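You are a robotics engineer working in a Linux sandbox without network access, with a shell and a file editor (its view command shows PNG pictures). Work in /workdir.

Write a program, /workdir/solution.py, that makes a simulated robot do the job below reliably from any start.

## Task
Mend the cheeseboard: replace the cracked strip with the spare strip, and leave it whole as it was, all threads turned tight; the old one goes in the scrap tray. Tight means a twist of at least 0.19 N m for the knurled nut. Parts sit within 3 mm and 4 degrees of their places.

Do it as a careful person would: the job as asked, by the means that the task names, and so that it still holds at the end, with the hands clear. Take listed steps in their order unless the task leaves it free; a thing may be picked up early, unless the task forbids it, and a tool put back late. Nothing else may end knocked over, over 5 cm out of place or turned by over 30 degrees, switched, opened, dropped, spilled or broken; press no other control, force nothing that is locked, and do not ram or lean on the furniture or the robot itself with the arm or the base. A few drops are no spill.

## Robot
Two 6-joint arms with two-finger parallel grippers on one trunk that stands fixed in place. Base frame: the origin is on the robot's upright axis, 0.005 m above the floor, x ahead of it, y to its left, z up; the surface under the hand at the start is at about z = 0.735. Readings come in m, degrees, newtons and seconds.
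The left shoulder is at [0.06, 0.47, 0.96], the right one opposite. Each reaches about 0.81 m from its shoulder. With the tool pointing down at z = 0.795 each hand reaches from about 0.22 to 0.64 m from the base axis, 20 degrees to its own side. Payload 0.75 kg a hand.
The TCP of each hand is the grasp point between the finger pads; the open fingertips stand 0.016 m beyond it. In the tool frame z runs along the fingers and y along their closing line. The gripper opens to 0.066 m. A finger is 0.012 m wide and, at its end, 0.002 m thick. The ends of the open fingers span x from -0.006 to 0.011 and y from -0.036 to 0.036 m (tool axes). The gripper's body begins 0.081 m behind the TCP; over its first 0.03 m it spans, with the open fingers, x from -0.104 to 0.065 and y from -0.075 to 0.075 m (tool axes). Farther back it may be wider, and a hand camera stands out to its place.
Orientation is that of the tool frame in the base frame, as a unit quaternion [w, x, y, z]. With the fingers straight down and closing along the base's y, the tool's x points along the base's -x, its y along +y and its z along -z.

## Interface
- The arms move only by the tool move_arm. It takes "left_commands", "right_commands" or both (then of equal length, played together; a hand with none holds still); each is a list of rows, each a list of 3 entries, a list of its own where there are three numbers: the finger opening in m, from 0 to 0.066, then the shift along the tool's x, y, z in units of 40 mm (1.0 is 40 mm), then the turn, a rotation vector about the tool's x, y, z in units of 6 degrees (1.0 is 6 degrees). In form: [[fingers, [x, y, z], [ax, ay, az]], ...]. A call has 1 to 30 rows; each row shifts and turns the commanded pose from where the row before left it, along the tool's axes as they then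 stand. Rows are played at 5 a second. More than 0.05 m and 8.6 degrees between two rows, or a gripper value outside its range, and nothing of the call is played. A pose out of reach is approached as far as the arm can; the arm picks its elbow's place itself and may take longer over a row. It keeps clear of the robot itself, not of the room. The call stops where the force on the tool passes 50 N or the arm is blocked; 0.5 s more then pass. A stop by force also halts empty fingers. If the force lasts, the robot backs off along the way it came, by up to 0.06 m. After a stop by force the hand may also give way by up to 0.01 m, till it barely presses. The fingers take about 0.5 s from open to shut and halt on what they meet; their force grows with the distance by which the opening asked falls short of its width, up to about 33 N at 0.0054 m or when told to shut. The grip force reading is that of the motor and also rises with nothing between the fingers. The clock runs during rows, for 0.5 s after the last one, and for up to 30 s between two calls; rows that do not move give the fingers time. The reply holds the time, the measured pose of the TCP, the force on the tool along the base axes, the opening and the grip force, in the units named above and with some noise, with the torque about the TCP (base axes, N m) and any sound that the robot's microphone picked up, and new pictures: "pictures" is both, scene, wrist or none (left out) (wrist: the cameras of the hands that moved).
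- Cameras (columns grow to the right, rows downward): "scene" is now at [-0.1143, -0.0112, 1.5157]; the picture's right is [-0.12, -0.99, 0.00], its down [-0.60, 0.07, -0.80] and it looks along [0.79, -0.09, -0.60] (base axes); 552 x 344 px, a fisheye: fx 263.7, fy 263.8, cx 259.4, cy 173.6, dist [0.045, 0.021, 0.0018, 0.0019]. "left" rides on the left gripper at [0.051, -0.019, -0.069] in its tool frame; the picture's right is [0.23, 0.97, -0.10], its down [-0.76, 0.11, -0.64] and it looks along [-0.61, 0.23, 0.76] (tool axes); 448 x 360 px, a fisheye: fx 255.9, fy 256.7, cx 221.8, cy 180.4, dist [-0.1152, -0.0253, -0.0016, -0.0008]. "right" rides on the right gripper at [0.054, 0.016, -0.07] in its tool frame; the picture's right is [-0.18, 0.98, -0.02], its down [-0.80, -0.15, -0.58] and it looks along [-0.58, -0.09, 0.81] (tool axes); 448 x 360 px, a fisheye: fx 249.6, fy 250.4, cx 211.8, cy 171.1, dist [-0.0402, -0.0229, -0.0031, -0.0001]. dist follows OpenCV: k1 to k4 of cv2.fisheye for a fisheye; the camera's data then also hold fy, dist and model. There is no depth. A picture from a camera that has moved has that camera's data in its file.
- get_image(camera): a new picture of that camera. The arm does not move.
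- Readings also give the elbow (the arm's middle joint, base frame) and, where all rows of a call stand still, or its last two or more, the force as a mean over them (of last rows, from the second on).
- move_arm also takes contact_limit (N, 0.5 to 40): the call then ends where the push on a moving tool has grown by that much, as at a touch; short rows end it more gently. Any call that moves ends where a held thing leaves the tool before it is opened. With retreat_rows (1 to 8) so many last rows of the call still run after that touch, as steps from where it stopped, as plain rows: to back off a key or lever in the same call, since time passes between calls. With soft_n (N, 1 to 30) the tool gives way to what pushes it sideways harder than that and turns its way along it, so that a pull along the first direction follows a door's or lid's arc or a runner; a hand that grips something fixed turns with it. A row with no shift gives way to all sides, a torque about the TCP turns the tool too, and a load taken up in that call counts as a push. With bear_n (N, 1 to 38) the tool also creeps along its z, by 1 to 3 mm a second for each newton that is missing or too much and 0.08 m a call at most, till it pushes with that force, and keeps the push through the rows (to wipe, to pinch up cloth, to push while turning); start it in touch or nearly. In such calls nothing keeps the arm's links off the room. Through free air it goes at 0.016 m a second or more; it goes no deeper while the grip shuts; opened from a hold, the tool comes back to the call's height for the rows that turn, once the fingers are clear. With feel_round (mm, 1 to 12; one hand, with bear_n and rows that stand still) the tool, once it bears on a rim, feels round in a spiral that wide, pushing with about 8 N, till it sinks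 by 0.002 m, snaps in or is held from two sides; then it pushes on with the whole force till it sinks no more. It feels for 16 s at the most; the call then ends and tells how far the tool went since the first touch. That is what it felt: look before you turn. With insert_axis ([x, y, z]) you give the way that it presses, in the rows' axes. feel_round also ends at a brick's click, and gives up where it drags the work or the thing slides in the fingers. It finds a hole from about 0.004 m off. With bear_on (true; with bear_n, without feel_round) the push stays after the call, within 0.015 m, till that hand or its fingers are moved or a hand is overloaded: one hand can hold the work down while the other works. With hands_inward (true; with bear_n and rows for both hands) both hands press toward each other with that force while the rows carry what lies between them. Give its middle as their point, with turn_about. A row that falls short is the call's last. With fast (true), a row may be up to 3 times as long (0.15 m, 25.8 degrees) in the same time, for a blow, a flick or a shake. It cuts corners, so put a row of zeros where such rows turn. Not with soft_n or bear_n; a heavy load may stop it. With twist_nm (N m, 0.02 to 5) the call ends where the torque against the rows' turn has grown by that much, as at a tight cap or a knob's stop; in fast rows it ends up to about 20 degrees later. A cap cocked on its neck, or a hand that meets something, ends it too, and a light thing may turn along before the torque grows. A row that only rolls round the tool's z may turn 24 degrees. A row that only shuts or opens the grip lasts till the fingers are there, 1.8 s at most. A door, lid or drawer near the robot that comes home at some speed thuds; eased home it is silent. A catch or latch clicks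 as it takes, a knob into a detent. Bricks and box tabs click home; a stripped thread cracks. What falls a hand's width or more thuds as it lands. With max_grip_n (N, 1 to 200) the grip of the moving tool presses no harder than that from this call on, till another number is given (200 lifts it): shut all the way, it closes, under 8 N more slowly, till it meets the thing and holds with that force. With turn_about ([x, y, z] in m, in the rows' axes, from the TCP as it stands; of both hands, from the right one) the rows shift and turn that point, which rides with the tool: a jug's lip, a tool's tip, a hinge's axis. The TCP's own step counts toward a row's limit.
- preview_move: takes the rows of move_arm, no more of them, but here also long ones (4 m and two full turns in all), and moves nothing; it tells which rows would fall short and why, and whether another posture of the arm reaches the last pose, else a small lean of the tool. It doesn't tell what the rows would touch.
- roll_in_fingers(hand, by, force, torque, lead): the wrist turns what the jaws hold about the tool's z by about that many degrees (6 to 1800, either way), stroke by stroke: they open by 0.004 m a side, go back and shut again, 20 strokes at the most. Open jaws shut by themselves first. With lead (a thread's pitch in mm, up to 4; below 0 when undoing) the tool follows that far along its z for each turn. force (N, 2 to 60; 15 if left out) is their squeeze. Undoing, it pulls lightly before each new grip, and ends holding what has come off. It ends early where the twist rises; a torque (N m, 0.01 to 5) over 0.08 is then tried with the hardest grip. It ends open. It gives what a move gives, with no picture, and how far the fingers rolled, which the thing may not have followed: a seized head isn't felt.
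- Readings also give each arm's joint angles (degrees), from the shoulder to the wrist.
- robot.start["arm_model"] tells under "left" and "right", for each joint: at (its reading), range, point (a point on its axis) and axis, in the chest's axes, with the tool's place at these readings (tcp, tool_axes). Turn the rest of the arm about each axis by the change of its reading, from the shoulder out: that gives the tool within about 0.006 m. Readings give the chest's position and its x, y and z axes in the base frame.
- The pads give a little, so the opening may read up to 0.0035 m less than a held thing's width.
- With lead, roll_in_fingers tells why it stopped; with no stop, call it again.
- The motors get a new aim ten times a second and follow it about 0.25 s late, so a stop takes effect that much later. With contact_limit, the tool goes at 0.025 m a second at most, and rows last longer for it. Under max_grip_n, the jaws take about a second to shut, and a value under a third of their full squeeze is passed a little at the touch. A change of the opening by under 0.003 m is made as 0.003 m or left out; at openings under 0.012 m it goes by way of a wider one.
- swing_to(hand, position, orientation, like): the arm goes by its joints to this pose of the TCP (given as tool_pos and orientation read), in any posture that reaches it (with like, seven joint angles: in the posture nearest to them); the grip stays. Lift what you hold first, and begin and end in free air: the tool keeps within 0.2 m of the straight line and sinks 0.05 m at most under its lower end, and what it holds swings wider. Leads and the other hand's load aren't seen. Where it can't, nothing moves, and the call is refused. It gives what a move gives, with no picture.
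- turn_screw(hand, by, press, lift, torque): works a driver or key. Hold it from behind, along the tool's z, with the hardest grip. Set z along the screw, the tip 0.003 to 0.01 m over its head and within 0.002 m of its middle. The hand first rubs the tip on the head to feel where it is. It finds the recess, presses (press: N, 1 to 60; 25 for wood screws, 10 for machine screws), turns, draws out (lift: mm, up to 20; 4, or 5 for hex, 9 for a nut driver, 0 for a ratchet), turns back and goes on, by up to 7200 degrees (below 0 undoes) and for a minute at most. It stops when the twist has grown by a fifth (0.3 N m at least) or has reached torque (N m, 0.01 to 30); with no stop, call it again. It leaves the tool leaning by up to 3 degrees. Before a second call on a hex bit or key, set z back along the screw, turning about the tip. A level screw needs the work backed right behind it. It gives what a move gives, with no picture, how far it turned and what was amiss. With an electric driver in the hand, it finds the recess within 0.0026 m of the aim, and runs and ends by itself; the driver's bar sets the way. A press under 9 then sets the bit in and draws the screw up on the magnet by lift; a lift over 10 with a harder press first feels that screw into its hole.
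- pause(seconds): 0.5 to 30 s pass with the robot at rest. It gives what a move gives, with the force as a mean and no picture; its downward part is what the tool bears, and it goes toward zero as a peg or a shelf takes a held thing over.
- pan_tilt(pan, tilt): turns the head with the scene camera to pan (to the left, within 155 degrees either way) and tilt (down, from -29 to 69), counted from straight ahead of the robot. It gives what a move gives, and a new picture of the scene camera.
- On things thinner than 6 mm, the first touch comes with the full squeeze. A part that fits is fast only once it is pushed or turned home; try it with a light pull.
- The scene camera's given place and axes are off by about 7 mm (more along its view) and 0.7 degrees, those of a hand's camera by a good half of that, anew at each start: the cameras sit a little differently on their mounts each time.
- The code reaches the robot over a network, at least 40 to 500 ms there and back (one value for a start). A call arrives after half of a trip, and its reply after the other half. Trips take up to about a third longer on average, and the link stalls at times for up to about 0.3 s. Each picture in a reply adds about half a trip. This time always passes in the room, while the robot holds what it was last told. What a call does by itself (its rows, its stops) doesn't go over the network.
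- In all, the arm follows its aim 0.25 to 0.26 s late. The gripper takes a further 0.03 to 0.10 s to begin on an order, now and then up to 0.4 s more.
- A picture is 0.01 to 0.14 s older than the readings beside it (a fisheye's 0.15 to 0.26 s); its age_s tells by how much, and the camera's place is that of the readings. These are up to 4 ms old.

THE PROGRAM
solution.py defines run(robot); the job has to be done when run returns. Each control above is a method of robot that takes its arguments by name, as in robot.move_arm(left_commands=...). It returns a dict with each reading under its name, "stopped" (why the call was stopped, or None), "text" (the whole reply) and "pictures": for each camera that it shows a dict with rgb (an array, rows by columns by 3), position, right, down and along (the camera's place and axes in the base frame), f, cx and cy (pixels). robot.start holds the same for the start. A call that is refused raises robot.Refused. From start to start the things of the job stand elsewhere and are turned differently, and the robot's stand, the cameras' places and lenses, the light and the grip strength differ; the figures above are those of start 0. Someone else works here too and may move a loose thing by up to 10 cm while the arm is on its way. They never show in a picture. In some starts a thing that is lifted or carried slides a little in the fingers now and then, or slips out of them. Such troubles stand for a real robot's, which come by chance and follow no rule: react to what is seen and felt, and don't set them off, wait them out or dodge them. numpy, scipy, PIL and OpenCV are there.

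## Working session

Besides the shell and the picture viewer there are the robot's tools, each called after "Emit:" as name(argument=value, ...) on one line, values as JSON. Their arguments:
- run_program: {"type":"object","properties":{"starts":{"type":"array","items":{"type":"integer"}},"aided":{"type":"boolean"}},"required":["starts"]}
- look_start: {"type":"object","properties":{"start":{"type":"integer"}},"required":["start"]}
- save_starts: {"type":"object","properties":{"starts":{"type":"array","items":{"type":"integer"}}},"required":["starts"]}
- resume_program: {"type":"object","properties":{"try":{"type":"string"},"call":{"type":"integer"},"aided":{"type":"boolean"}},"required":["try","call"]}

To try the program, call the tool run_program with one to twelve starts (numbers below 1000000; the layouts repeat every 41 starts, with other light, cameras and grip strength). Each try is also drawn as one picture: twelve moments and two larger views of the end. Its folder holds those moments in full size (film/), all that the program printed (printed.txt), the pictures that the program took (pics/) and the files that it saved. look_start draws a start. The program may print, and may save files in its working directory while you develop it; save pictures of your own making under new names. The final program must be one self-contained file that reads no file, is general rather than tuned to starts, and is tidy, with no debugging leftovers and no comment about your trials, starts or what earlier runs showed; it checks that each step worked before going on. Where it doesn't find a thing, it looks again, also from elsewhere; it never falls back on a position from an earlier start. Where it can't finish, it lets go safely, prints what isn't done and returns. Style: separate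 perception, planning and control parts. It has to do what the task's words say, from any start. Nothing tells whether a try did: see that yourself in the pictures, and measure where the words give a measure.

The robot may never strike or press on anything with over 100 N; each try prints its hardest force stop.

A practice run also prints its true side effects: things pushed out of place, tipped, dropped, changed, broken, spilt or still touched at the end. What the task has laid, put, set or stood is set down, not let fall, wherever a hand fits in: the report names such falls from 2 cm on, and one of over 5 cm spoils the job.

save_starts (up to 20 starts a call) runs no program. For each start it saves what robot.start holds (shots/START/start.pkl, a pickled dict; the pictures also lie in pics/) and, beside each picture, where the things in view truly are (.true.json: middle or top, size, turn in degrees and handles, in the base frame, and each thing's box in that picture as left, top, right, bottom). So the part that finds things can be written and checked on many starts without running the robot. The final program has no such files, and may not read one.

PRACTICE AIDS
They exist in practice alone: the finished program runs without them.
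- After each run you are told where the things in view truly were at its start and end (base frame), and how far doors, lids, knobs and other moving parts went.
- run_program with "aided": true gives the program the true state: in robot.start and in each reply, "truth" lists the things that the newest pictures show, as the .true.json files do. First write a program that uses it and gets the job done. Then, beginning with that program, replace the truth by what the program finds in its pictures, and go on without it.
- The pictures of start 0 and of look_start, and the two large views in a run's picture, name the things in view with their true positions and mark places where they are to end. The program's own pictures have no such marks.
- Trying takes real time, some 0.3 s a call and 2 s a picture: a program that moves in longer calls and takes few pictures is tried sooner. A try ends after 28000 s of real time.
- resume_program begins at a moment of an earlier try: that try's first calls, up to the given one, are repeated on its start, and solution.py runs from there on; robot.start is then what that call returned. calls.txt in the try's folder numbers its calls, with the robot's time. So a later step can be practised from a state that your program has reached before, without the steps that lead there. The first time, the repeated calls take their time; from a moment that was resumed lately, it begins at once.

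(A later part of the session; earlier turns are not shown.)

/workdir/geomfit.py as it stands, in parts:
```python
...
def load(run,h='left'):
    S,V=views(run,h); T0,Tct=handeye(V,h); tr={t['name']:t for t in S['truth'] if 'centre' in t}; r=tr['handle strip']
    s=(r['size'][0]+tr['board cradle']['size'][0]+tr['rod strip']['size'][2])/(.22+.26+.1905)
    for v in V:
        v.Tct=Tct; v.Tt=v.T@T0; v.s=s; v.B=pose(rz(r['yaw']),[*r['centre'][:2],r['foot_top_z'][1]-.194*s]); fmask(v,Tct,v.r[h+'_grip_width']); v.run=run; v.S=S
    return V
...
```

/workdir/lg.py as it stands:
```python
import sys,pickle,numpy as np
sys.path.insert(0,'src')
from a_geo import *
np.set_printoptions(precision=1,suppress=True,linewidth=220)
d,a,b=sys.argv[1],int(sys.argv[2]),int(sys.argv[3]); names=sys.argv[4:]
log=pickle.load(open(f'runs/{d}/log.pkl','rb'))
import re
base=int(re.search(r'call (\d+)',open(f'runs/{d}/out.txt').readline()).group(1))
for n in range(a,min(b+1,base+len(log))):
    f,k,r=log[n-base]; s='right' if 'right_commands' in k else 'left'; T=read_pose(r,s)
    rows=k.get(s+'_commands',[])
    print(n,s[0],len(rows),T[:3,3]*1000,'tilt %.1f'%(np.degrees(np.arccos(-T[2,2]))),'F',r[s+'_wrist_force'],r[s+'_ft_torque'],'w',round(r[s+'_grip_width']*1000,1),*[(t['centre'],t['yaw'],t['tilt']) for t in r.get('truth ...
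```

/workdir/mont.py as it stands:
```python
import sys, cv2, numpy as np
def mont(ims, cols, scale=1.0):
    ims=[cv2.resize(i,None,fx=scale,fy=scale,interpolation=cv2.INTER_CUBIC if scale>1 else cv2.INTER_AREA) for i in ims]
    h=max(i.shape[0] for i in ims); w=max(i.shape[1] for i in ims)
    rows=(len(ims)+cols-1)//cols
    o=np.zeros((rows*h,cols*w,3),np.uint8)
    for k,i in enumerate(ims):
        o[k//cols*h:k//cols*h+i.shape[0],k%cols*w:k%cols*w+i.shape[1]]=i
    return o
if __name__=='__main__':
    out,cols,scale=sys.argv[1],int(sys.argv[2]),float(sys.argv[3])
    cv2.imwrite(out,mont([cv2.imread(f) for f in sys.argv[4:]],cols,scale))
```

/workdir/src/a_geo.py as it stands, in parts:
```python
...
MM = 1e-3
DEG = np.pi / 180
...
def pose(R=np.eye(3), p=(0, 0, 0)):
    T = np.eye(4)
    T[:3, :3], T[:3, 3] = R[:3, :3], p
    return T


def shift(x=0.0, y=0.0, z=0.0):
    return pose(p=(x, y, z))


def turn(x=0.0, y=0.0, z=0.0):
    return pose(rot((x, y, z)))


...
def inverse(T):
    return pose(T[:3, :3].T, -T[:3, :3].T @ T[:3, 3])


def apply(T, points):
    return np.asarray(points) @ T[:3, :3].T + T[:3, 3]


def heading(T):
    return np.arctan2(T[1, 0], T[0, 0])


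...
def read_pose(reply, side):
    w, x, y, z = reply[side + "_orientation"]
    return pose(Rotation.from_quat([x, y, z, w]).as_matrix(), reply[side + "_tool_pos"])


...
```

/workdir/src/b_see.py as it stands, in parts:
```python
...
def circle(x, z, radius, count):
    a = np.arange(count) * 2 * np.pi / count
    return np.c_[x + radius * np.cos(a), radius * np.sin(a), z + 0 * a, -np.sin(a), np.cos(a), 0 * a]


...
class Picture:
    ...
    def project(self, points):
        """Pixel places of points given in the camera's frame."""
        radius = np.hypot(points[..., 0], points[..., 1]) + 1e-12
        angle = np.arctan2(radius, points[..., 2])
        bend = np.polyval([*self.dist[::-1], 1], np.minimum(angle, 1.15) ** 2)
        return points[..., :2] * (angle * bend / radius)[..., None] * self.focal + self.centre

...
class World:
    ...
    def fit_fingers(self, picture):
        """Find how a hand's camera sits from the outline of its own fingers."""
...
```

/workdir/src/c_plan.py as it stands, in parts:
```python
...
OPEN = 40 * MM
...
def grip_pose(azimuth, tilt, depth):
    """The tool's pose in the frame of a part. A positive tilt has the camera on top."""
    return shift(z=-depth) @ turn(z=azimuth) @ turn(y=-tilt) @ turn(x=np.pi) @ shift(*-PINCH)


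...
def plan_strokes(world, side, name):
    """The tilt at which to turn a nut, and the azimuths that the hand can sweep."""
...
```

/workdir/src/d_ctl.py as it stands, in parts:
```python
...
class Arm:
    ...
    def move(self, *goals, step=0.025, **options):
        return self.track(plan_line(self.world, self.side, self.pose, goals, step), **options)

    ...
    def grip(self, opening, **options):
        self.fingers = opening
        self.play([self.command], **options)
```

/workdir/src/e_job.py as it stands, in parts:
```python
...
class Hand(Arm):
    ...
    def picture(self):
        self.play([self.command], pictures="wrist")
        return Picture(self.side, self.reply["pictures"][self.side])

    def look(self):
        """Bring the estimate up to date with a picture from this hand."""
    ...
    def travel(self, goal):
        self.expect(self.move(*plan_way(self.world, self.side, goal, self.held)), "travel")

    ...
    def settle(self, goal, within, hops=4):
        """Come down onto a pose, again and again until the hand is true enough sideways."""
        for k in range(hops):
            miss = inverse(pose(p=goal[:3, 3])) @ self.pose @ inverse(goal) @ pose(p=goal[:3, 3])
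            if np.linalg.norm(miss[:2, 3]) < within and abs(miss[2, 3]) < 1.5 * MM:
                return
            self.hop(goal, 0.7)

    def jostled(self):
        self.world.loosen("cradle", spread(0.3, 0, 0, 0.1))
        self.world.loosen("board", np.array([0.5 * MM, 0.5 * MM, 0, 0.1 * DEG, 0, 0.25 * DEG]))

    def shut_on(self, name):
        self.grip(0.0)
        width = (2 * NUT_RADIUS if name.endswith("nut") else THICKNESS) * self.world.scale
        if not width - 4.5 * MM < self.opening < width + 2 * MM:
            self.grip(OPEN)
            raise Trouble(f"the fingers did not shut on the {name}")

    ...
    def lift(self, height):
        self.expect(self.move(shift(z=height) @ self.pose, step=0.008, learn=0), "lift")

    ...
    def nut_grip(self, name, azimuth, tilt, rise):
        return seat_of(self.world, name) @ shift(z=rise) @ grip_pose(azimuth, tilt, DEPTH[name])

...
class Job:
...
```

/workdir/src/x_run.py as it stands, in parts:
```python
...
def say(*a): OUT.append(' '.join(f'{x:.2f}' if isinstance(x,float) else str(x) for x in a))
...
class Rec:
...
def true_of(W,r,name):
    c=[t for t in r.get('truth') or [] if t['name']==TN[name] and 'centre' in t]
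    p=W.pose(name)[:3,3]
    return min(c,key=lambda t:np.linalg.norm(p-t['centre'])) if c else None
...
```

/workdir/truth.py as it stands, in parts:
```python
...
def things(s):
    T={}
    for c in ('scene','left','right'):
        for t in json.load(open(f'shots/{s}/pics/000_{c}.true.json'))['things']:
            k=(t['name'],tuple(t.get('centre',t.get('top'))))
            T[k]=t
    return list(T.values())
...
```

View /workdir/runs/017_start9/film.png

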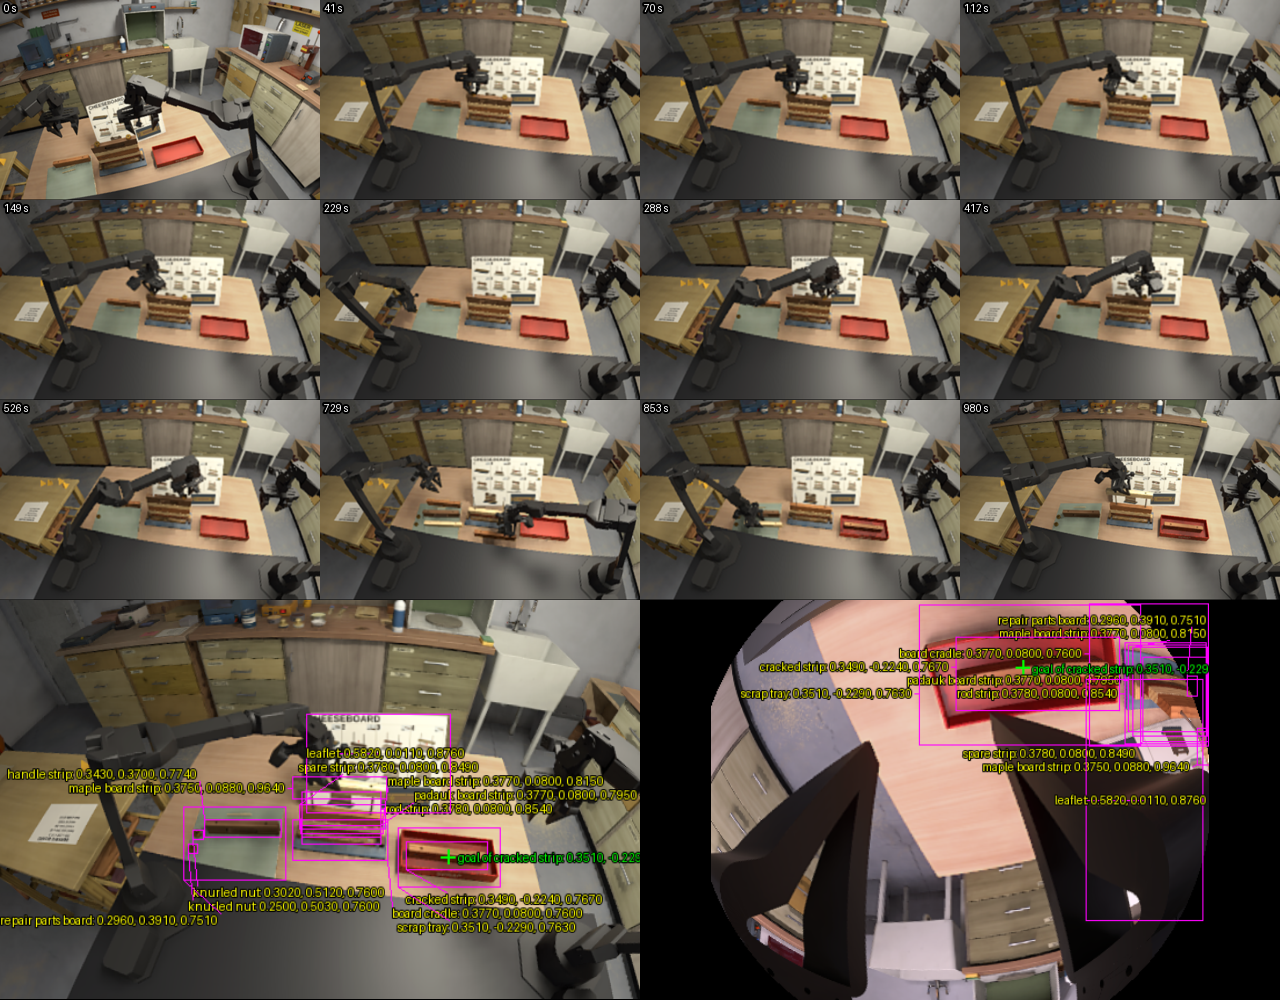

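```bash
cd /workdir && for s in 1 2 3 6 8; do a=$(grep 'step 9 ' runs/017_start$s/out.txt | awk '{print $7}'); b=$(grep 'step 10 ' runs/017_start$s/out.txt | awk '{print $7}'); echo start $s; python3 lg.py 017_start$s $((a+4)) $((b-1)) cracked | cut -c1-150; a=$(grep 'step 14 ' runs/017_start$s/out.txt | awk '{print $7}'); python3 lg.py 017_start$s $((a-8)) $((a-3)) spare | cut -c1-150 | awk '$3>1 || NF>19' ; done
```

```text
start 1
233 l 1 [407.7 112.7 857.7] tilt 19.2 F [1.6, 4.6, 18.3] [0.82, 0.25, -0.08] w 40.2 ([0.402, 0.104, 0.831], -83.0, 1)
234 l 8 [399.3 109.3 842.9] tilt 19.3 F [0.6, -3.2, 5.3] [0.47, 0.19, -0.07] w 40.2
235 l 8 [400.5 110.8 844.4] tilt 18.7 F [1.5, -4.0, 5.4] [0.48, 0.21, -0.09] w 40.2
236 l 8 [409.  112.7 858.4] tilt 19.8 F [1.5, 1.5, 23.3] [1.23, 0.18, -0.06] w 40.2
237 l 8 [398.9 109.8 840.5] tilt 18.4 F [4.9, -5.8, 12.7] [1.23, 0.22, -0.1] w 40.2
238 l 1 [400.5 110.5 841. ] tilt 18.5 F [2.4, -4.9, 12.1] [1.14, -0.03, 0.03] w 20.3
239 l 27 [400.7 115.  963. ] tilt 17.4 F [-1.0, 0.0, -5.4] [-0.15, -0.15, -0.01] w 20.3
294 l 1 [399.8 109.9 951.6] tilt 17.7 F [1.3, -0.8, 2.6] [0.14, 0.15, -0.06] w 20.3 ([0.399, 0.104, 0.936], -84.0, 1)
295 l 26 [400.7 109.1 850.1] tilt 17.7 F [0.6, -0.8, 1.8] [0.16, 0.15, -0.1] w 20.3
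296 l 1 [400.7 109.1 850. ] tilt 17.7 F [1.1, -0.5, 2.5] [0.14, 0.16, -0.09] w 20.3 ([0.4, 0.103, 0.835], -83.0, 1)
297 l 2 [401.5 108.9 847.1] tilt 17.8 F [-0.4, 1.5, 5.8] [0.44, 0.26, -0.07] w 20.3
start 2
231 l 1 [421.9 139.3 877.2] tilt 22.1 F [2.4, -1.5, 5.7] [0.35, 0.12, -0.08] w 40.3 ([0.419, 0.139, 0.854], -94.0, 0)
232 l 8 [421.6 139.6 877.3] tilt 22.2 F [0.7, -1.9, 9.1] [0.61, 0.09, -0.05] w 40.3
233 l 8 [420.5 139.6 877.5] tilt 22.4 F [1.6, -3.3, 11.4] [0.97, 0.07, -0.03] w 40.3
234 l 8 [421.1 139.6 877.3] tilt 22.3 F [1.5, -2.6, 17.2] [1.24, 0.03, -0.03] w 40.3
235 l 8 [420.8 139.5 876.9] tilt 22.2 F [2.8, -3.2, 19.1] [1.41, -0.02, -0.01] w 40.3
236 l 1 [421.  139.5 877. ] tilt 22.2 F [-1.2, -0.5, 15.1] [1.03, -0.28, 0.04] w 22.4
237 l 28 [ 413.4  141.6 1001.9] tilt 21.5 F [0.7, -3.0, -7.2] [-0.33, -0.09, 0.05] w 22.4
291 l 1 [417.1 138.4 990.5] tilt 22.0 F [2.3, -0.9, 2.3] [0.14, 0.1, -0.09] w 22.4 ([0.418, 0.138, 0.971], -93.0, 0)
292 l 28 [421.2 137.6 877.3] tilt 21.3 F [1.9, 2.6, 2.8] [0.18, 0.19, -0.06] w 22.4
293 l 1 [421.2 137.6 877.3] tilt 21.3 F [0.9, 1.8, 1.6] [0.17, 0.17, -0.13] w 22.4 ([0.42, 0.137, 0.858], -93.0, 1)
294 l 2 [421.2 137.7 874.8] tilt 21.1 F [-3.5, 5.8, 8.2] [0.86, 0.38, -0.05] w 22.4
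start 3
213 l 1 [399.8 137.1 878.4] tilt 21.8 F [1.6, -0.6, 9.4] [0.53, 0.13, -0.04] w 40.0 ([0.394, 0.13, 0.853], -93.0, 0)
214 l 8 [398.6 136.1 878.4] tilt 22.1 F [3.5, -2.3, 16.4] [1.18, 0.03, -0.06] w 40.0
215 l 8 [398.2 136.8 878.8] tilt 22.1 F [2.2, -0.7, 19.5] [1.34, -0.01, -0.1] w 40.0
216 l 8 [397.8 136.1 878.4] tilt 22.2 F [3.1, -0.4, 21.0] [1.4, -0.11, -0.02] w 40.0
217 l 8 [396.5 135.  878. ] tilt 22.1 F [1.9, -2.6, 22.9] [1.74, -0.15, -0.03] w 40.0
218 l 1 [397.  135.3 877.5] tilt 22.1 F [-1.5, 1.5, 22.1] [1.32, -0.35, 0.13] w 23.2
219 l 29 [394.  136.  996.7] tilt 20.7 F [-0.4, -0.2, -6.5] [-0.14, -0.13, 0.03] w 23.2
272 l 1 [395.5 134.9 997.6] tilt 22.0 F [0.2, 0.4, 1.8] [0.2, 0.2, -0.05] w 23.2 ([0.395, 0.131, 0.975], -93.0, 0)
273 l 30 [396.2 134.9 880.9] tilt 21.6 F [1.4, -0.8, 1.2] [0.15, 0.21, -0.03] w 23.2
274 l 1 [396.3 134.9 880.9] tilt 21.6 F [0.7, 0.2, 1.3] [0.18, 0.18, -0.06] w 23.2 ([0.394, 0.131, 0.859], -93.0, 1)
275 l 2 [396.3 135.2 877.1] tilt 21.6 F [1.5, 0.7, 6.9] [0.48, 0.34, -0.17] w 23.2
start 6
216 l 1 [412.7 121.9 865.6] tilt 23.9 F [0.7, -2.0, 4.1] [0.3, 0.16, -0.08] w 40.3 ([0.411, 0.122, 0.841], -86.0, 0)
217 l 8 [414.6 123.2 866.3] tilt 23.9 F [2.3, -4.2, 6.9] [0.65, 0.2, -0.1] w 40.3
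218 l 8 [413.2 123.4 864.2] tilt 23.4 F [2.1, -4.2, 6.1] [0.61, 0.15, -0.03] w 40.3
219 l 8 [412.3 124.2 863.2] tilt 23.2 F [1.4, -3.8, 6.1] [0.56, 0.13, -0.08] w 40.3
220 l 8 [412.9 124.9 863.2] tilt 23.1 F [1.7, -4.4, 6.2] [0.61, 0.14, -0.07] w 40.3
221 l 1 [412.  124.  862.6] tilt 23.3 F [1.4, -4.5, 6.9] [0.64, 0.13, -0.05] w 21.2
222 l 27 [408.6 124.7 986.6] tilt 23.2 F [0.9, 0.0, -5.4] [-0.13, -0.12, 0.05] w 21.2
274 l 1 [410.1 124.1 975.8] tilt 24.7 F [1.7, -1.0, 2.5] [0.13, 0.11, -0.09] w 21.2 ([0.41, 0.122, 0.952], -86.0, 1)
275 l 27 [412.8 124.6 871.9] tilt 23.9 F [1.0, -0.5, 7.4] [0.78, 0.26, 0.04] w 21.2
276 l 1 [412.9 124.6 871.1] tilt 23.9 F [1.6, -0.6, 6.5] [0.87, 0.2, -0.11] w 21.2 ([0.411, 0.121, 0.848], -86.0, 1)
277 l 3 [413.  124.9 868.6] tilt 24.2 F [0.6, 1.4, 14.4] [1.65, 0.59, -0.08] w 21.2
start 8
208 l 1 [377.1 114.6 864.7] tilt 21.5 F [0.7, 5.7, 23.5] [1.12, 0.19, -0.06] w 39.8 ([0.37, 0.112, 0.832], -91.0, 1)
209 l 8 [364.2 109.7 847.4] tilt 20.7 F [3.2, -6.1, 10.4] [1.1, 0.1, -0.1] w 39.8
210 l 8 [364.8 112.3 848.1] tilt 21.0 F [-0.3, -3.3, 11.7] [1.1, 0.1, -0.07] w 39.8
211 l 8 [367.4 114.3 848. ] tilt 20.5 F [0.9, -3.1, 7.1] [0.75, 0.13, -0.06] w 39.8
212 l 8 [365.2 114.2 848. ] tilt 20.7 F [0.6, -4.2, 7.3] [0.71, 0.14, -0.06] w 39.8
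213 l 1 [365.3 114.2 848.1] tilt 20.7 F [-3.3, -1.2, 7.9] [0.62, -0.17, 0.05] w 20.7
214 l 27 [364.7 117.9 971.6] tilt 19.8 F [0.4, -1.6, -5.3] [-0.13, -0.09, 0.06] w 20.7
267 l 1 [365.9 113.7 963.9] tilt 20.6 F [-2.1, -0.5, 0.3] [0.03, -0.04, -0.02] w 21.1 ([0.367, 0.113, 0.942], -91.0, 1)
268 l 27 [368.  111.6 856.8] tilt 20.4 F [-0.6, 1.7, 2.3] [0.15, 0.16, -0.03] w 21.1
269 l 1 [368.  111.6 856.8] tilt 20.4 F [0.7, 1.3, 3.5] [0.17, 0.11, -0.07] w 21.1 ([0.369, 0.111, 0.836], -91.0, 0)
270 l 2 [368.1 111.3 853.7] tilt 20.3 F [-3.8, 7.3, 8.6] [0.47, 0.24, -0.12] w 21.1
```

```bash
cd /workdir && cat > src/x_e6.py <<'E'
def run(robot):
    R=Rec(robot); J=Job(R); W=J.world
    try:
        J.find_things()
        J.right.move(pose(J.right.pose,(.28,-.33,1.06))); W.fit_fingers(J.right.picture()); J.right.look()
        J.left.move(pose(J.left.pose,(.3,.12,1.08))); W.fit_fingers(J.left.picture()); J.left.look()
        for k,(z,t) in enumerate(((1.06,52),(1.08,60))):
            J.right.move(shift(.33,-.10,z)@turn(z=np.pi/2)@grip_pose(np.pi,-t*DEG,0)); p=J.right.look()
            C=inverse(W.pose('right lens'))@J.left.pose; K=3
            im=cv2.resize(p.rgb[...,::-1],None,fx=K,fy=K,interpolation=cv2.INTER_CUBIC); im=np.clip((im/255.)**.5*255,0,255).astype(np.uint8)
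            P=np.array([(x,0,z) for x in range(-120,81,20) for z in range(-160,21,20)])*MM
            for u,q in zip(p.project(apply(C,P)),P): cv2.circle(im,tuple(((u+.5)*K).astype(int).tolist()),2,(0,0,255) if q[0] and q[2] else (0,255,0),-1)
            cv2.imwrite(f'h{k}.png',im)
    except Exception: print(traceback.format_exc())
E
./mk.sh a_geo.py b_see.py c_plan.py d_ctl.py e_job.py x_run.py x_e6.py
```

```text
(no output)
```

Emit:
run_program(starts=[1], aided=true)

```text
start 1: the program ran to its end; ended at 20 s after 11 calls; force stops 0; side effects: none; picture: runs/018_start1/film.png
truly, at the start (base frame, m): rod strip middle [0.4, 0.103, 0.836], turned -83.0 degrees; padauk board strip middle [0.4, 0.103, 0.78], turned -83.0 degrees; maple board strip middle [0.4, 0.103, 0.799], turned -83.0 degrees; spare strip middle [0.421, 0.403, 0.759], turned -83.0 degrees; maple board strip middle [0.4, 0.103, 0.862], turned -83.0 degrees; handle strip middle [0.4, 0.103, 0.895], turned -83.0 degrees; knurled nut middle [0.392, 0.174, 0.923], turned -83.0 degrees; knurled nut middle [0.409, 0.032, 0.923], turned -83.0 degrees; cracked strip middle [0.4, 0.103, 0.831], turned -83.0 degrees; scrap tray top [0.498, -0.176, 0.736], turned -93.0 degrees; board cradle middle [0.4, 0.103, 0.748], turned -83.0 degrees; repair parts board middle [0.336, 0.393, 0.739], turned -83.0 degrees; scrap tray middle [0.498, -0.176, 0.751], turned -93.0 degrees; leaflet middle [0.684, 0.176, 0.864], turned -89.0 degrees
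truly, at the end (base frame, m): rod strip middle [0.4, 0.103, 0.836], turned -83.0 degrees; padauk board strip middle [0.4, 0.103, 0.78], turned -83.0 degrees; maple board strip middle [0.4, 0.103, 0.799], turned -83.0 degrees; spare strip middle [0.421, 0.403, 0.759], turned -83.0 degrees; maple board strip middle [0.4, 0.103, 0.862], turned -83.0 degrees; handle strip middle [0.4, 0.103, 0.895], turned -83.0 degrees; knurled nut middle [0.392, 0.174, 0.923], turned -83.0 degrees; knurled nut middle [0.409, 0.032, 0.923], turned -83.0 degrees; cracked strip middle [0.4, 0.103, 0.831], turned -83.0 degrees; scrap tray top [0.498, -0.176, 0.736], turned -93.0 degrees; board cradle middle [0.4, 0.103, 0.748], turned -83.0 degrees; scrap tray middle [0.498, -0.176, 0.751], turned -93.0 degrees; repair parts board middle [0.336, 0.393, 0.739], turned -83.0 degrees
```

View /workdir/runs/018_start1/h1.png

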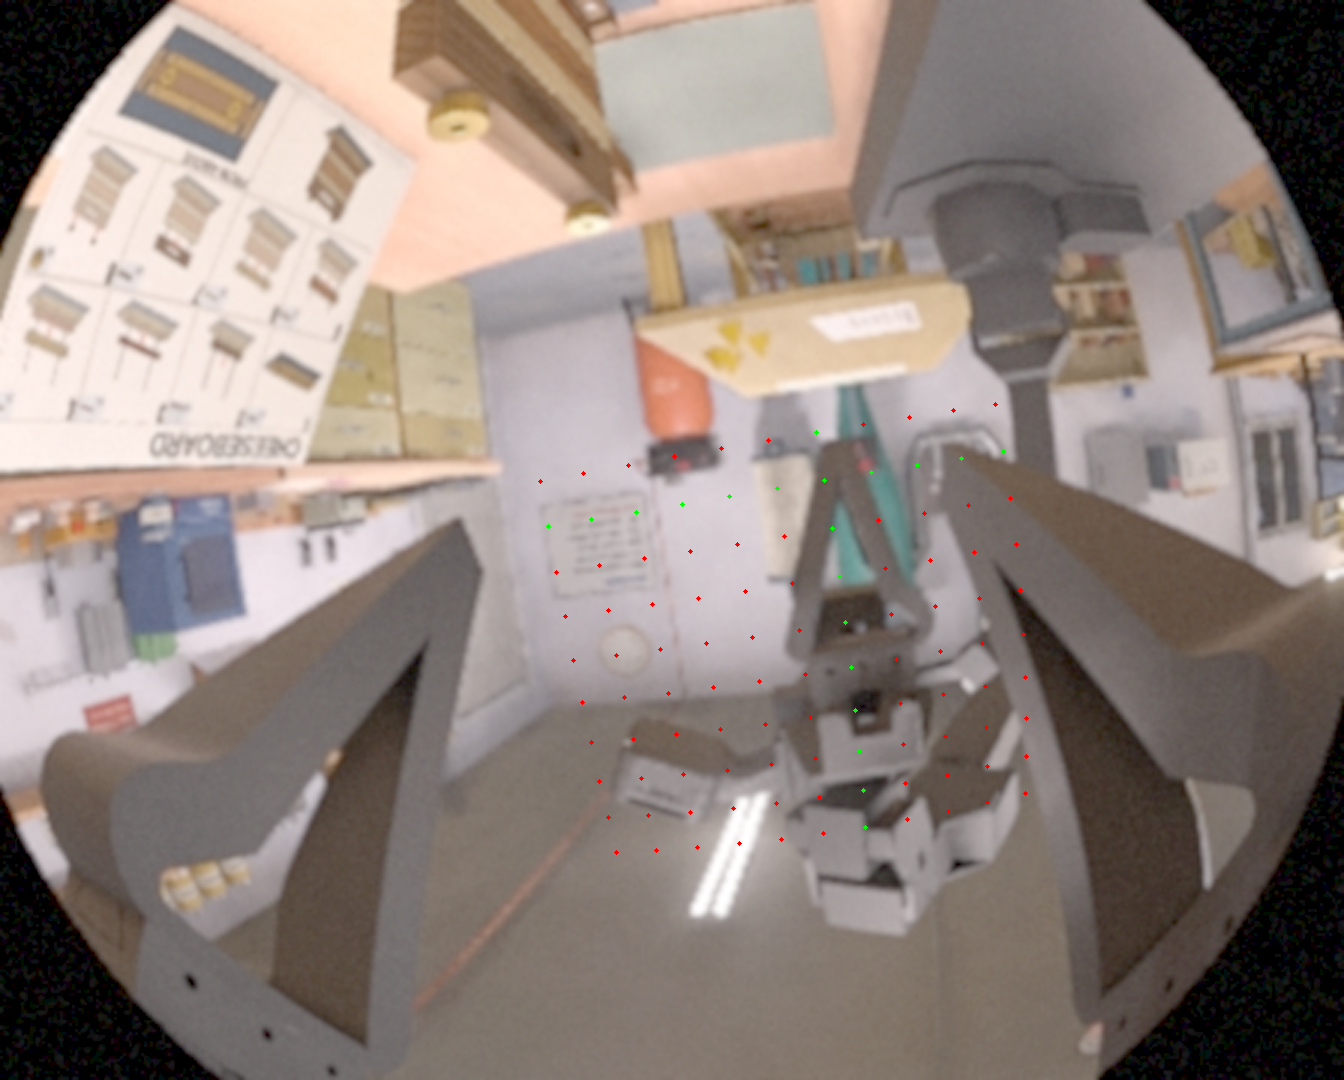

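```bash
cd /workdir && d=runs/017_start1; python3 mont.py v/m.jpg 3 0.62 $d/o276.jpg $d/o285.jpg $d/o292.jpg $d/o354.jpg $d/o383.jpg $d/o461.jpg
```

```text
(no output)
```

View /workdir/v/m.jpg

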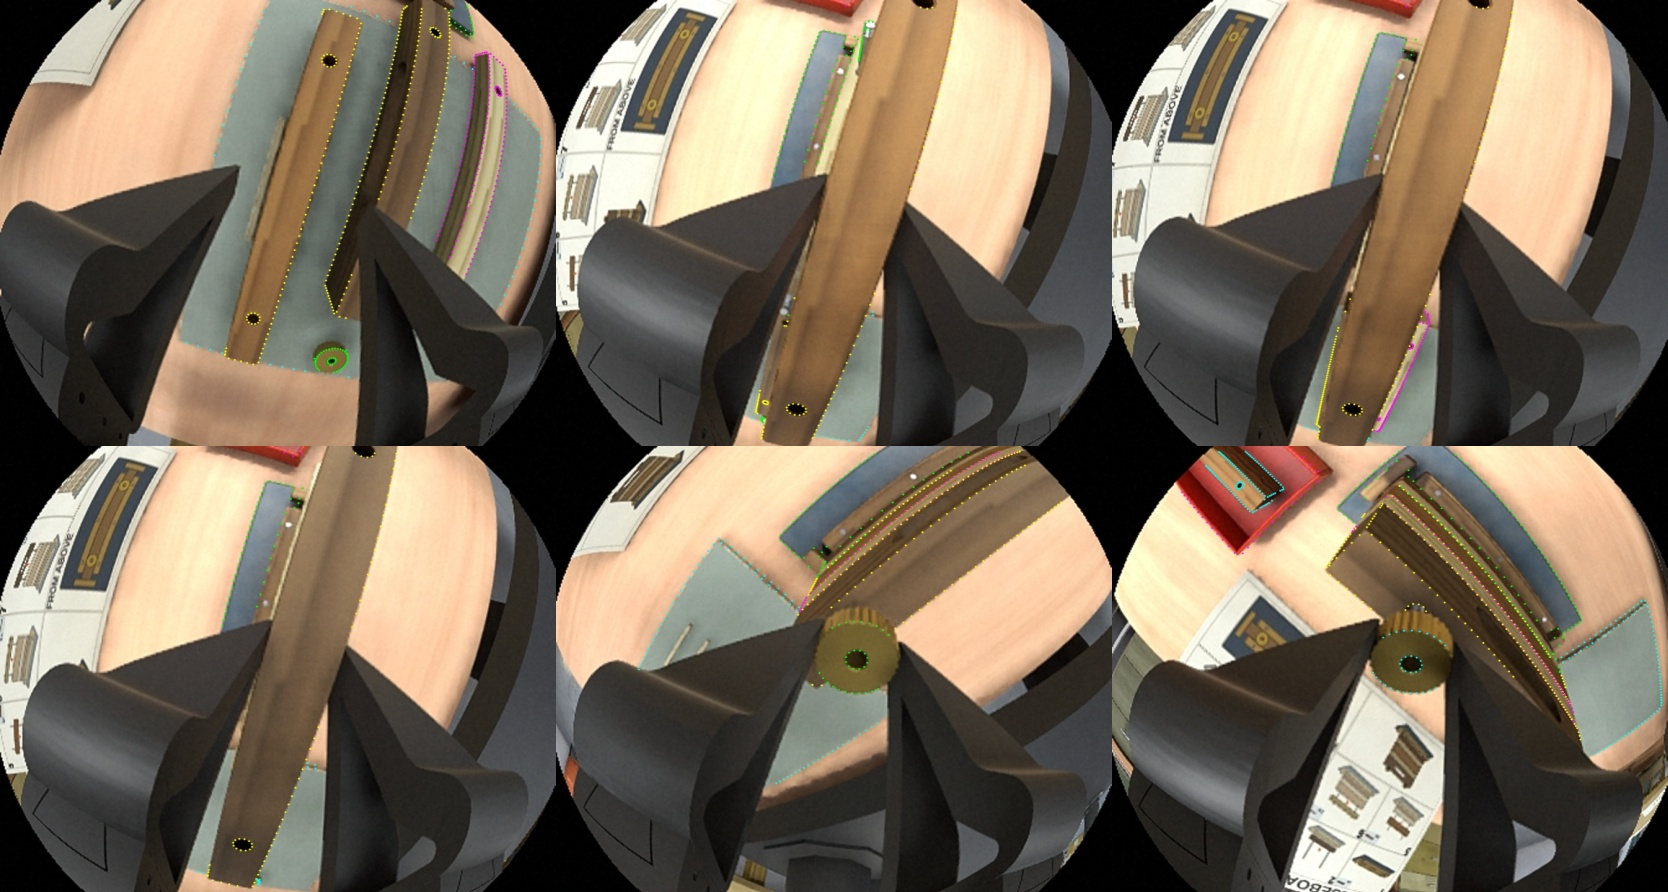

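```bash
cd /workdir && python3 - <<'E'
import pickle,numpy as np
for s,a,b in((4,0,84),(4,84,336),(1,0,76),(1,85,182),(1,374,440),(1,449,544),(9,0,75),(9,85,190)):
    log=pickle.load(open(f'runs/017_start{s}/log.pkl','rb')); out=[];last=None;tot=0
    for n in range(a+1,b):
        r=log[n][2]
        if r.get('pictures') and 'left' in r['pictures']:
            c=[t for t in r['truth'] if t['name']=='knurled nut']
            if not c: continue
            t=min(c,key=lambda t:np.linalg.norm(np.array(t['centre'])-r['left_tool_pos']))
            if np.linalg.norm(np.array(t['centre'])-r['left_tool_pos'])>.06: continue
            if last is not None: tot+=(t['yaw']-last+15)%360-15 if a<300 else (t['yaw']-last-15)%360-345
            last=t['yaw']; out.append(f"{tot:.0f}:{t['foot_top_z'][0]*1000:.0f}"+(f"/{t['tilt']}" if t['tilt'] else ''))
    print(s,a,*out)
log=pickle.load(open(f'runs/017_start5/log.pkl','rb')); print(len(log[76][1]['left_commands']),log[75][2]['left_tool_pos'],log[76][2]['text'],[t for t in log[76][2]['truth'] if 'nut' in t['name']])
E
grep -h -E 'pull|set |turned' runs/017_start*/out.txt | sed 's/| F.*//' | tr '\n' ';'; grep -E 'TEXT|STOP' runs/017_start*/out.txt | cut -c1-200
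```

```text
4 0 0:936 329:937 658:938 988:939 1317:940 1646:941 1974:941 2304:941 2632:952 2632:797/1
4 84 0:936 91:936 181:937 272:937 362:937 452:937 542:938 632:938 722:938 812:938 901:939 991:939 1081:939 1171:939 1261:940 1352:940 1441:940 1531:940 1621:941 1711:941 1801:941 1890:941 1980:941 2069:941 2158:941 2247:941 2337:941 2425:941 2514:941 2603:941 2691:941 2780:941 2868:941 2957:941 3046:941 3134:941 3223:941 3311:941 3400:941 3489:941
1 0 0:916 329:917 657:918 980:919 1308:920 1635:920 1964:921 2294:922 2624:930/1
1 85 0:917 180:917 360:918 542:918 723:918 903:919 1082:919 1263:920 1444:920 1625:921 1806:921 1989:922 2171:922 2352:928
1 374 0:945/4 -2:929/1 -2:928/2 -2:927/1 -2:923 -331:922 -332:924 -331:922 -662:921 -991:920 -1321:919 -1651:918 -1981:917 -2311:917
1 449 0:946/4 -1:932/2 -2:929/1 -2:929/1 -2:928/1 -2:927/1 -2:924 -181:922 -181:922 -181:922 -360:922 -539:921 -718:921 -897:920 -1075:920 -1254:919 -1432:919 -1608:918 -1786:918 -1964:917 -2144:917 -2323:916
9 0 0:940 337:941 674:942 1007:943 1341:944 1676:945 2011:946 2346:953/1 2353:809/1
9 85 0:941 187:941 374:942 557:942 741:943 926:943 1116:944 1302:944 1487:945 1672:945 1858:946 2045:953
20 [0.425, 0.1855, 0.9714] clock: 229.5
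left_tool_pos: [0.4415, 0.5034, 0.8295]
left_orientation: [-0.022, 0.875, -0.483, -0.007]
left_wrist_force: [-1.5, -0.5, -0.8]
left_ft_torque: [-0.03, -0.14, 0.04]
left_grip_width: 0.0
left_grip_force: 23.6
left_joint angles: [-3.7, 18.8, 0.0, 111.9, -3.3, 48.7, 120.7]
left_elbow: [0.2131, 0.4799, 1.2249]
right_tool_pos: [0.279, -0.3299, 1.0615]
right_orientation: [-0.001, 0.0, 1.0, 0.0]
right_wrist_force: [2.0, 1.7, 2.2]
right_ft_torque: [-0.14, 0.18, 0.04]
right_grip_width: 0.066
right_grip_force: 0.1
right_joint angles: [32.6, -18.7, 0.0, 109.1, 0.0, 89.7, 32.5]
right_elbow: [0.027, -0.4913, 1.263]
left joints allow a turn about the tool's z of: [290.0, -50.0]
chest position: [-0.0001, -0.0001, 0.96]
chest axes: [[1.0, 0.0, 0.0], [0.0, 1.0, 0.0], [0.0, 0.0, 1.0]]
head pan, tilt: [10.0, 50.0]
heard: thud
stopped in row 18 (left hand): the held thing left the tool; the commanded pose is now the measured one [{'name': 'knurled nut', 'centre': [0.442, 0.459, 0.751], 'size': [0.026, 0.026, 0.015], 'yaw': 22.0, 'tilt': 0, 'foot_top_z': [0.743, 0.759]}, {'name': 'knurled nut', 'centre': [0.417, 0.033, 0.938], 'size': [0.026, 0.026, 0.015], 'yaw': -94.0, 'tilt': 0, 'foot_top_z': [0.931, 0.946]}]
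75 pull 8.00 rise 7.87 gain 8.12 hand 7.28 ;181 pull 8.00 rise 7.34 gain 4.56 hand 5.49 ;385 set 7.51 ;388 turned 6.26 ;390 pull 8.00 rise 6.26 gain 0.31 hand 2.14 ;463 set 9.00 ;465 turned 7.74 ;467 pull 8.00 rise 7.74 gain 0.56 hand 0.34 ;76 pull 8.00 rise 8.96 gain 5.94 hand 6.61 ;155 pull 8.00 rise 8.33 gain -0.67 hand 0.11 ;170 pull 8.00 rise 9.37 gain 2.42 hand 3.53 ;183 pull 8.00 rise 9.94 gain 3.28 hand 4.05 ;368 set 7.94 ;371 turned 7.07 ;373 pull 8.00 rise 7.07 gain 0.32 hand 6.97 ;375 pull 13.00 rise 7.07 gain 0.62 hand 9.21 ;446 set 7.53 ;449 turned 6.93 ;451 pull 8.00 rise 6.93 gain 0.45 hand 0.01 ;75 pull 8.00 rise 8.88 gain 6.74 hand 6.98 ;148 pull 8.00 rise 8.41 gain -0.40 hand 0.21 ;160 pull 8.00 rise 9.55 gain 4.96 hand 5.53 ;358 set 9.58 ;361 turned 8.11 ;363 pull 8.00 rise 8.11 gain 0.58 hand 4.49 ;441 set 11.75 ;444 turned 7.88 ;446 pull 8.00 rise 7.88 gain 0.36 hand 0.09 ;74 pull 8.00 rise 8.15 gain 9.09 hand 10.00 ;74 pull 8.00 rise 7.93 gain 5.45 hand 5.74 ;76 pull 8.00 rise 8.38 gain 5.03 hand 5.50 ;149 pull 8.00 rise 7.64 gain 0.16 hand 1.10 ;161 pull 8.00 rise 8.61 gain 6.60 hand 6.45 ;362 set 8.80 ;365 turned 7.44 ;367 pull 8.00 rise 7.44 gain 0.39 hand 2.72 ;439 set 8.42 ;442 turned 7.26 ;444 pull 8.00 rise 7.26 gain 0.59 hand 1.48 ;83 pull 8.00 rise 7.63 gain 6.74 hand 7.79 ;157 pull 8.00 rise 7.53 gain 5.49 hand 5.70 ;362 set 5.37 ;365 turned 4.61 ;367 pull 8.00 rise 4.61 gain 0.60 hand 4.64 ;418 set 5.86 ;421 turned 5.27 ;423 pull 8.00 rise 5.27 gain 0.84 hand 0.52 ;65 pull 8.00 rise 7.77 gain 6.39 hand 6.73 ;187 pull 8.00 rise 7.75 gain 4.74 hand 6.82 ;runs/017_start5/out.txt:   STOP 76 stopped in row 18 (left hand): the held thing left the tool; the commanded pose is now the measured one
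runs/017_start5/out.txt:   TEXT 76 ['heard: thud', 'stopped in row 18 (left hand): the held thing left the tool; the commanded pose is now the measured one']
runs/017_start9/out.txt:   TEXT 310 ["left hand out of reach, approached as far as the arm can: row 1 (row 1: the arm can't take that pose from this posture; short by 0.0 m and 3.0 degrees)"]
```

```bash
cd /workdir && python3 - <<'E'
import pickle,numpy as np
from truth import things
o=[]
for k in range(40):
    T=things(k); g=lambda n:([t for t in T if t['name']==n and 'centre' in t]+[None])[0]
    if g('handle strip') and g('knurled nut'): o.append(f"{k}:{(g('rod strip')['foot_top_z'][1]-g('handle strip')['foot_top_z'][1])*1000:.0f}/{(g('knurled nut')['foot_top_z'][0]-g('handle strip')['foot_top_z'][1])*1000:.0f}")
print(*o)
for s,a,b in((2,0,77),(2,86,184),(2,366,425),(3,0,76),(3,86,162),(3,356,420),(3,439,500),(6,0,77),(6,360,420),(8,0,84),(8,92,158),(8,360,400)):
    log=pickle.load(open(f'runs/017_start{s}/log.pkl','rb')); out=[];last=None;tot=0
    for n in range(a+1,b):
        r=log[n][2]
        if r.get('pictures') and 'left' in r['pictures']:
            c=[t for t in r['truth'] if t['name']=='knurled nut']
            if not c: continue
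            t=min(c,key=lambda t:np.linalg.norm(np.array(t['centre'])-r['left_tool_pos']))
            if np.linalg.norm(np.array(t['centre'])-r['left_tool_pos'])>.06: continue
            if last is not None: tot+=(t['yaw']-last+15)%360-15 if a<300 else (t['yaw']-last-15)%360-345
            last=t['yaw']; out.append(f"{tot:.0f}:{t['foot_top_z'][0]*1000:.0f}"+(f"/{t['tilt']}" if t['tilt'] else ''))
    print(s,a,*out)
E
grep -n -E 'pull|open|thud|TEXT' runs/016_start1/out.txt | tail -12 | cut -c1-120; grep -n -E 'thud' runs/015_start1/out.txt
```

```text
0:10/0 1:10/0 2:11/0 3:11/0 4:11/0 5:10/0 6:10/0 7:11/0 8:10/-1 9:11/0 10:11/-1 11:11/0 12:10/-1 13:11/0 14:11/0 15:12/0 16:11/0 17:10/0 18:10/0 19:11/0 20:10/0 21:11/0 22:10/0 23:10/0 24:12/0 25:10/0 26:10/0 27:10/-1 28:9/0 29:11/0 30:11/0 31:11/0 32:10/0 33:11/0 34:11/0 35:12/0 36:11/0 37:10/0 38:12/0 39:10/0
2 0 0:947 335:948 670:949 1005:950 1339:951 1674:952 2010:953 2345:954 2681:960
2 86 0:947 330:948 659:949 989:950 1317:951 1646:952 1971:953 2300:954 2288:953 2618:957 2607:954 2935:959/1
2 366 0:953 -336:953 -336:959 -337:961 -336:953 -675:952 -1011:951 -1348:950 -1684:949 -2022:948
3 0 0:949 329:950 658:951 988:952 1318:953 1647:954 1977:955 2307:956 2638:963
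3 86 0:949 329:950 658:951 987:952 1313:953 1643:954 1971:955 2297:955 2285:956 2615:962
3 356 0:956 -330:955 -330:959 -330:955 -660:954 -991:953 -1322:952 -1652:951 -1982:950 -2312:949
3 439 0:958/1 -330:955 -331:955 -331:955 -662:954 -993:953 -1325:952 -1655:951 -1985:950 -2315:949
6 0 0:930 336:931 672:932 1008:933 1342:934 1676:935 2010:935 2345:936 2678:942
6 360 0:937 -337:936 -337:938 -338:936 -673:935 -1010:934 -1347:933 -1684:932 -2020:931 -2355:930
8 0 0:919 336:920 672:921 1008:922 1343:923 1679:924 2014:924 2351:924 2681:924 3019:932/1
8 92 0:919 336:920 670:921 1005:922 1339:923 1670:924 2005:924 2341:930
8 360 0:924 -336:923 -336:928 -336:923 -672:923 -1009:922 -1346:921 -1599:739
56:98 open 214.9 [-1.31  0.65 -1.33 -0.05  0.2   0.06] F [3.6, -3.2, 0.6] [0.16, 0.16, 0.0] 0.0396 0.1
60:106 pull 235.7 [-1.33 -0.6   1.36  0.23  0.05  0.17] F [2.9, -2.0, -7.2] [0.14, -0.14, -0.01] 0.0226 33.1
62:108 pull2 238.1 [-1.92 -0.91  2.44  0.18  0.32  0.01] F [0.3, -1.0, -10.7] [-0.08, -0.42, 0.0] 0.0226 33.4
64:111 open 241.0 [ 0.87  0.83 -1.2   0.08  0.06  0.17] F [0.0, -0.1, 2.9] [0.16, 0.16, 0.01] 0.0398 0.1
68:119 pull 261.5 [-1.98 -0.78  0.89  0.2  -0.07 -0.23] F [-1.4, 1.4, -8.6] [-0.1, -0.29, 0.05] 0.0226 33.2
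70:122 open 264.6 [-1.07 -1.22 -0.13 -0.26  0.15  0.19] F [-1.8, 0.8, 1.4] [0.17, 0.14, -0.01] 0.0398 0.0
74:130 pull 285.0 [-0.97 -0.98  2.97 -0.    0.13 -0.03] F [0.5, 0.2, -4.1] [-0.08, -0.18, -0.02] 0.0226 33.0
76:   TEXT 133 ['heard: thud']
77:133 open 288.1 [ 0.68 -0.51 -0.87 -0.02 -0.04 -0.03] F [-1.5, 1.9, 0.5] [-0.13, -0.1, 0.01] 0.0396 0.0
79:   TEXT 135 ['heard: thud']
82:141 pull 308.5 [-0.98 -0.74  2.31  0.1   0.33 -0.12] F [0.2, -0.2, -4.0] [-0.12, -0.17, -0.05] 0.0 25.9
84:143 pull2 310.5 [-1.17  0.47  7.11  0.04  0.42  0.12] F [-0.3, -0.1, -4.0] [-0.12, -0.17, 0.01] 0.0 25.6
```

```bash
cd /workdir && cat > src/x_e7.py <<'E'
def experiment(J,i):
    if i<1: return False
    W=J.world; L=J.left
    def st(tag,name):
        r=L.reply; t=true_of(W,r,name); b=true_of(W,r,'handle'); c=true_of(W,r,'cradle')
        F=np.array(r['left_wrist_force']); tq=np.array(r['left_ft_torque'])+np.cross(L.pose[:3,3]-W.pose(name)[:3,3],F)
        say(J.robot.n,tag,'cmd %.1f read %.1f'%(heading(L.command)/DEG,heading(read_pose(r,'left'))/DEG),'tz',r['left_ft_torque'][2],'tn %.2f'%tq[2],'F',F,'nut',t['yaw'],'b',b['yaw'],c and c['yaw'],r['left_grip_width'])
    for name in('near nut','far nut'):
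        tilt,az=plan_strokes(W,'left',name); a0=az[len(az)//2]; say(name,tilt/DEG,len(az))
        G=lambda a,z=0:L.nut_grip(name,a0+a*DEG,tilt,z)
        L.fingers=OPEN; L.travel(G(0,.025)); L.jostled(); L.look(); L.move(G(0),step=.008); L.settle(G(0),.7*MM); L.look(); st('open',name); L.shut_on(name); st('shut',name)
        for a in [2,4,6,8,11,14,18,24,30,36,30,24,20,16,13,10,8,6,4,2,0,-2,-4,-6,-8,-11,-14,-18,-22,-26,-32]:
            L.move(G(a),learn=0); st(a,name)
        L.grip(OPEN); st('open',name); L.lift(.03); L.jostled(); L.look()
    return True
E
./mk.sh a_geo.py b_see.py c_plan.py d_ctl.py e_job.py x_run.py x_e7.py
```

```text
(no output)
```

Emit:
run_program(starts=[1,4], aided=true)

```text
start 1: the program ran to its end; ended at 117 s after 88 calls; force stops 0; side effects: none; picture: runs/019_start1/film.png
truly, at the start (base frame, m): rod strip middle [0.4, 0.103, 0.836], turned -83.0 degrees; padauk board strip middle [0.4, 0.103, 0.78], turned -83.0 degrees; maple board strip middle [0.4, 0.103, 0.799], turned -83.0 degrees; spare strip middle [0.421, 0.403, 0.759], turned -83.0 degrees; maple board strip middle [0.4, 0.103, 0.862], turned -83.0 degrees; handle strip middle [0.4, 0.103, 0.895], turned -83.0 degrees; knurled nut middle [0.392, 0.174, 0.923], turned -83.0 degrees; knurled nut middle [0.409, 0.032, 0.923], turned -83.0 degrees; cracked strip middle [0.4, 0.103, 0.831], turned -83.0 degrees; scrap tray top [0.498, -0.176, 0.736], turned -93.0 degrees; board cradle middle [0.4, 0.103, 0.748], turned -83.0 degrees; repair parts board middle [0.336, 0.393, 0.739], turned -83.0 degrees; scrap tray middle [0.498, -0.176, 0.751], turned -93.0 degrees; leaflet middle [0.684, 0.176, 0.864], turned -89.0 degrees
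truly, at the end (base frame, m): rod strip middle [0.4, 0.103, 0.836], turned -84.0 degrees; padauk board strip middle [0.4, 0.103, 0.78], turned -84.0 degrees; maple board strip middle [0.4, 0.103, 0.799], turned -84.0 degrees; spare strip middle [0.421, 0.403, 0.759], turned -83.0 degrees; maple board strip middle [0.4, 0.103, 0.862], turned -84.0 degrees; handle strip middle [0.4, 0.103, 0.895], turned -84.0 degrees; knurled nut middle [0.392, 0.174, 0.923], turned -111.0 degrees; knurled nut middle [0.409, 0.032, 0.923], turned -116.0 degrees; cracked strip middle [0.4, 0.103, 0.831], turned -84.0 degrees; scrap tray top [0.498, -0.176, 0.736], turned -93.0 degrees; board cradle middle [0.4, 0.103, 0.748], turned -83.0 degrees; scrap tray middle [0.498, -0.176, 0.751], turned -93.0 degrees; leaflet middle [0.684, 0.176, 0.864], turned -89.0 degrees; repair parts board middle [0.336, 0.393, 0.739], turned -83.0 degrees
end 88

start 4: the program ran to its end; ended at 123 s after 87 calls; force stops 0; side effects: the hand isn't clear of striped nut2; picture: runs/019_start4/film.png
truly, at the start (base frame, m): rod strip middle [0.416, 0.019, 0.848], turned -90.0 degrees; padauk board strip middle [0.416, 0.019, 0.788], turned -90.0 degrees; maple board strip middle [0.416, 0.019, 0.809], turned -90.0 degrees; spare strip middle [0.479, 0.314, 0.766], turned -90.0 degrees; maple board strip middle [0.416, 0.019, 0.877], turned -90.0 degrees; handle strip middle [0.416, 0.019, 0.913], turned -90.0 degrees; knurled nut middle [0.416, 0.096, 0.944], turned -90.0 degrees; knurled nut middle [0.416, -0.059, 0.944], turned -90.0 degrees; cracked strip middle [0.416, 0.019, 0.843], turned -90.0 degrees; scrap tray top [0.379, -0.298, 0.74], turned -91.0 degrees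; board cradle middle [0.416, 0.019, 0.753], turned -90.0 degrees; scrap tray middle [0.379, -0.298, 0.756], turned -91.0 degrees; repair parts board middle [0.386, 0.314, 0.743], turned -90.0 degrees
truly, at the end (base frame, m): rod strip middle [0.416, 0.019, 0.848], turned -90.0 degrees; padauk board strip middle [0.416, 0.019, 0.788], turned -90.0 degrees; maple board strip middle [0.416, 0.019, 0.809], turned -90.0 degrees; spare strip middle [0.479, 0.314, 0.766], turned -90.0 degrees; maple board strip middle [0.416, 0.019, 0.877], turned -90.0 degrees; handle strip middle [0.416, 0.019, 0.913], turned -90.0 degrees; knurled nut middle [0.416, 0.097, 0.944], turned -116.0 degrees; knurled nut middle [0.416, -0.058, 0.944], turned -119.0 degrees; cracked strip middle [0.416, 0.019, 0.843], turned -90.0 degrees; scrap tray top [0.379, -0.298, 0.74], turned -91.0 degrees; board cradle middle [0.416, 0.019, 0.753], turned -90.0 degrees; leaflet middle [0.678, -0.075, 0.868], turned -93.0 degrees; scrap tray middle [0.379, -0.298, 0.756], turned -91.0 degrees; repair parts board middle [0.386, 0.314, 0.743], turned -90.0 degrees
end 87
```

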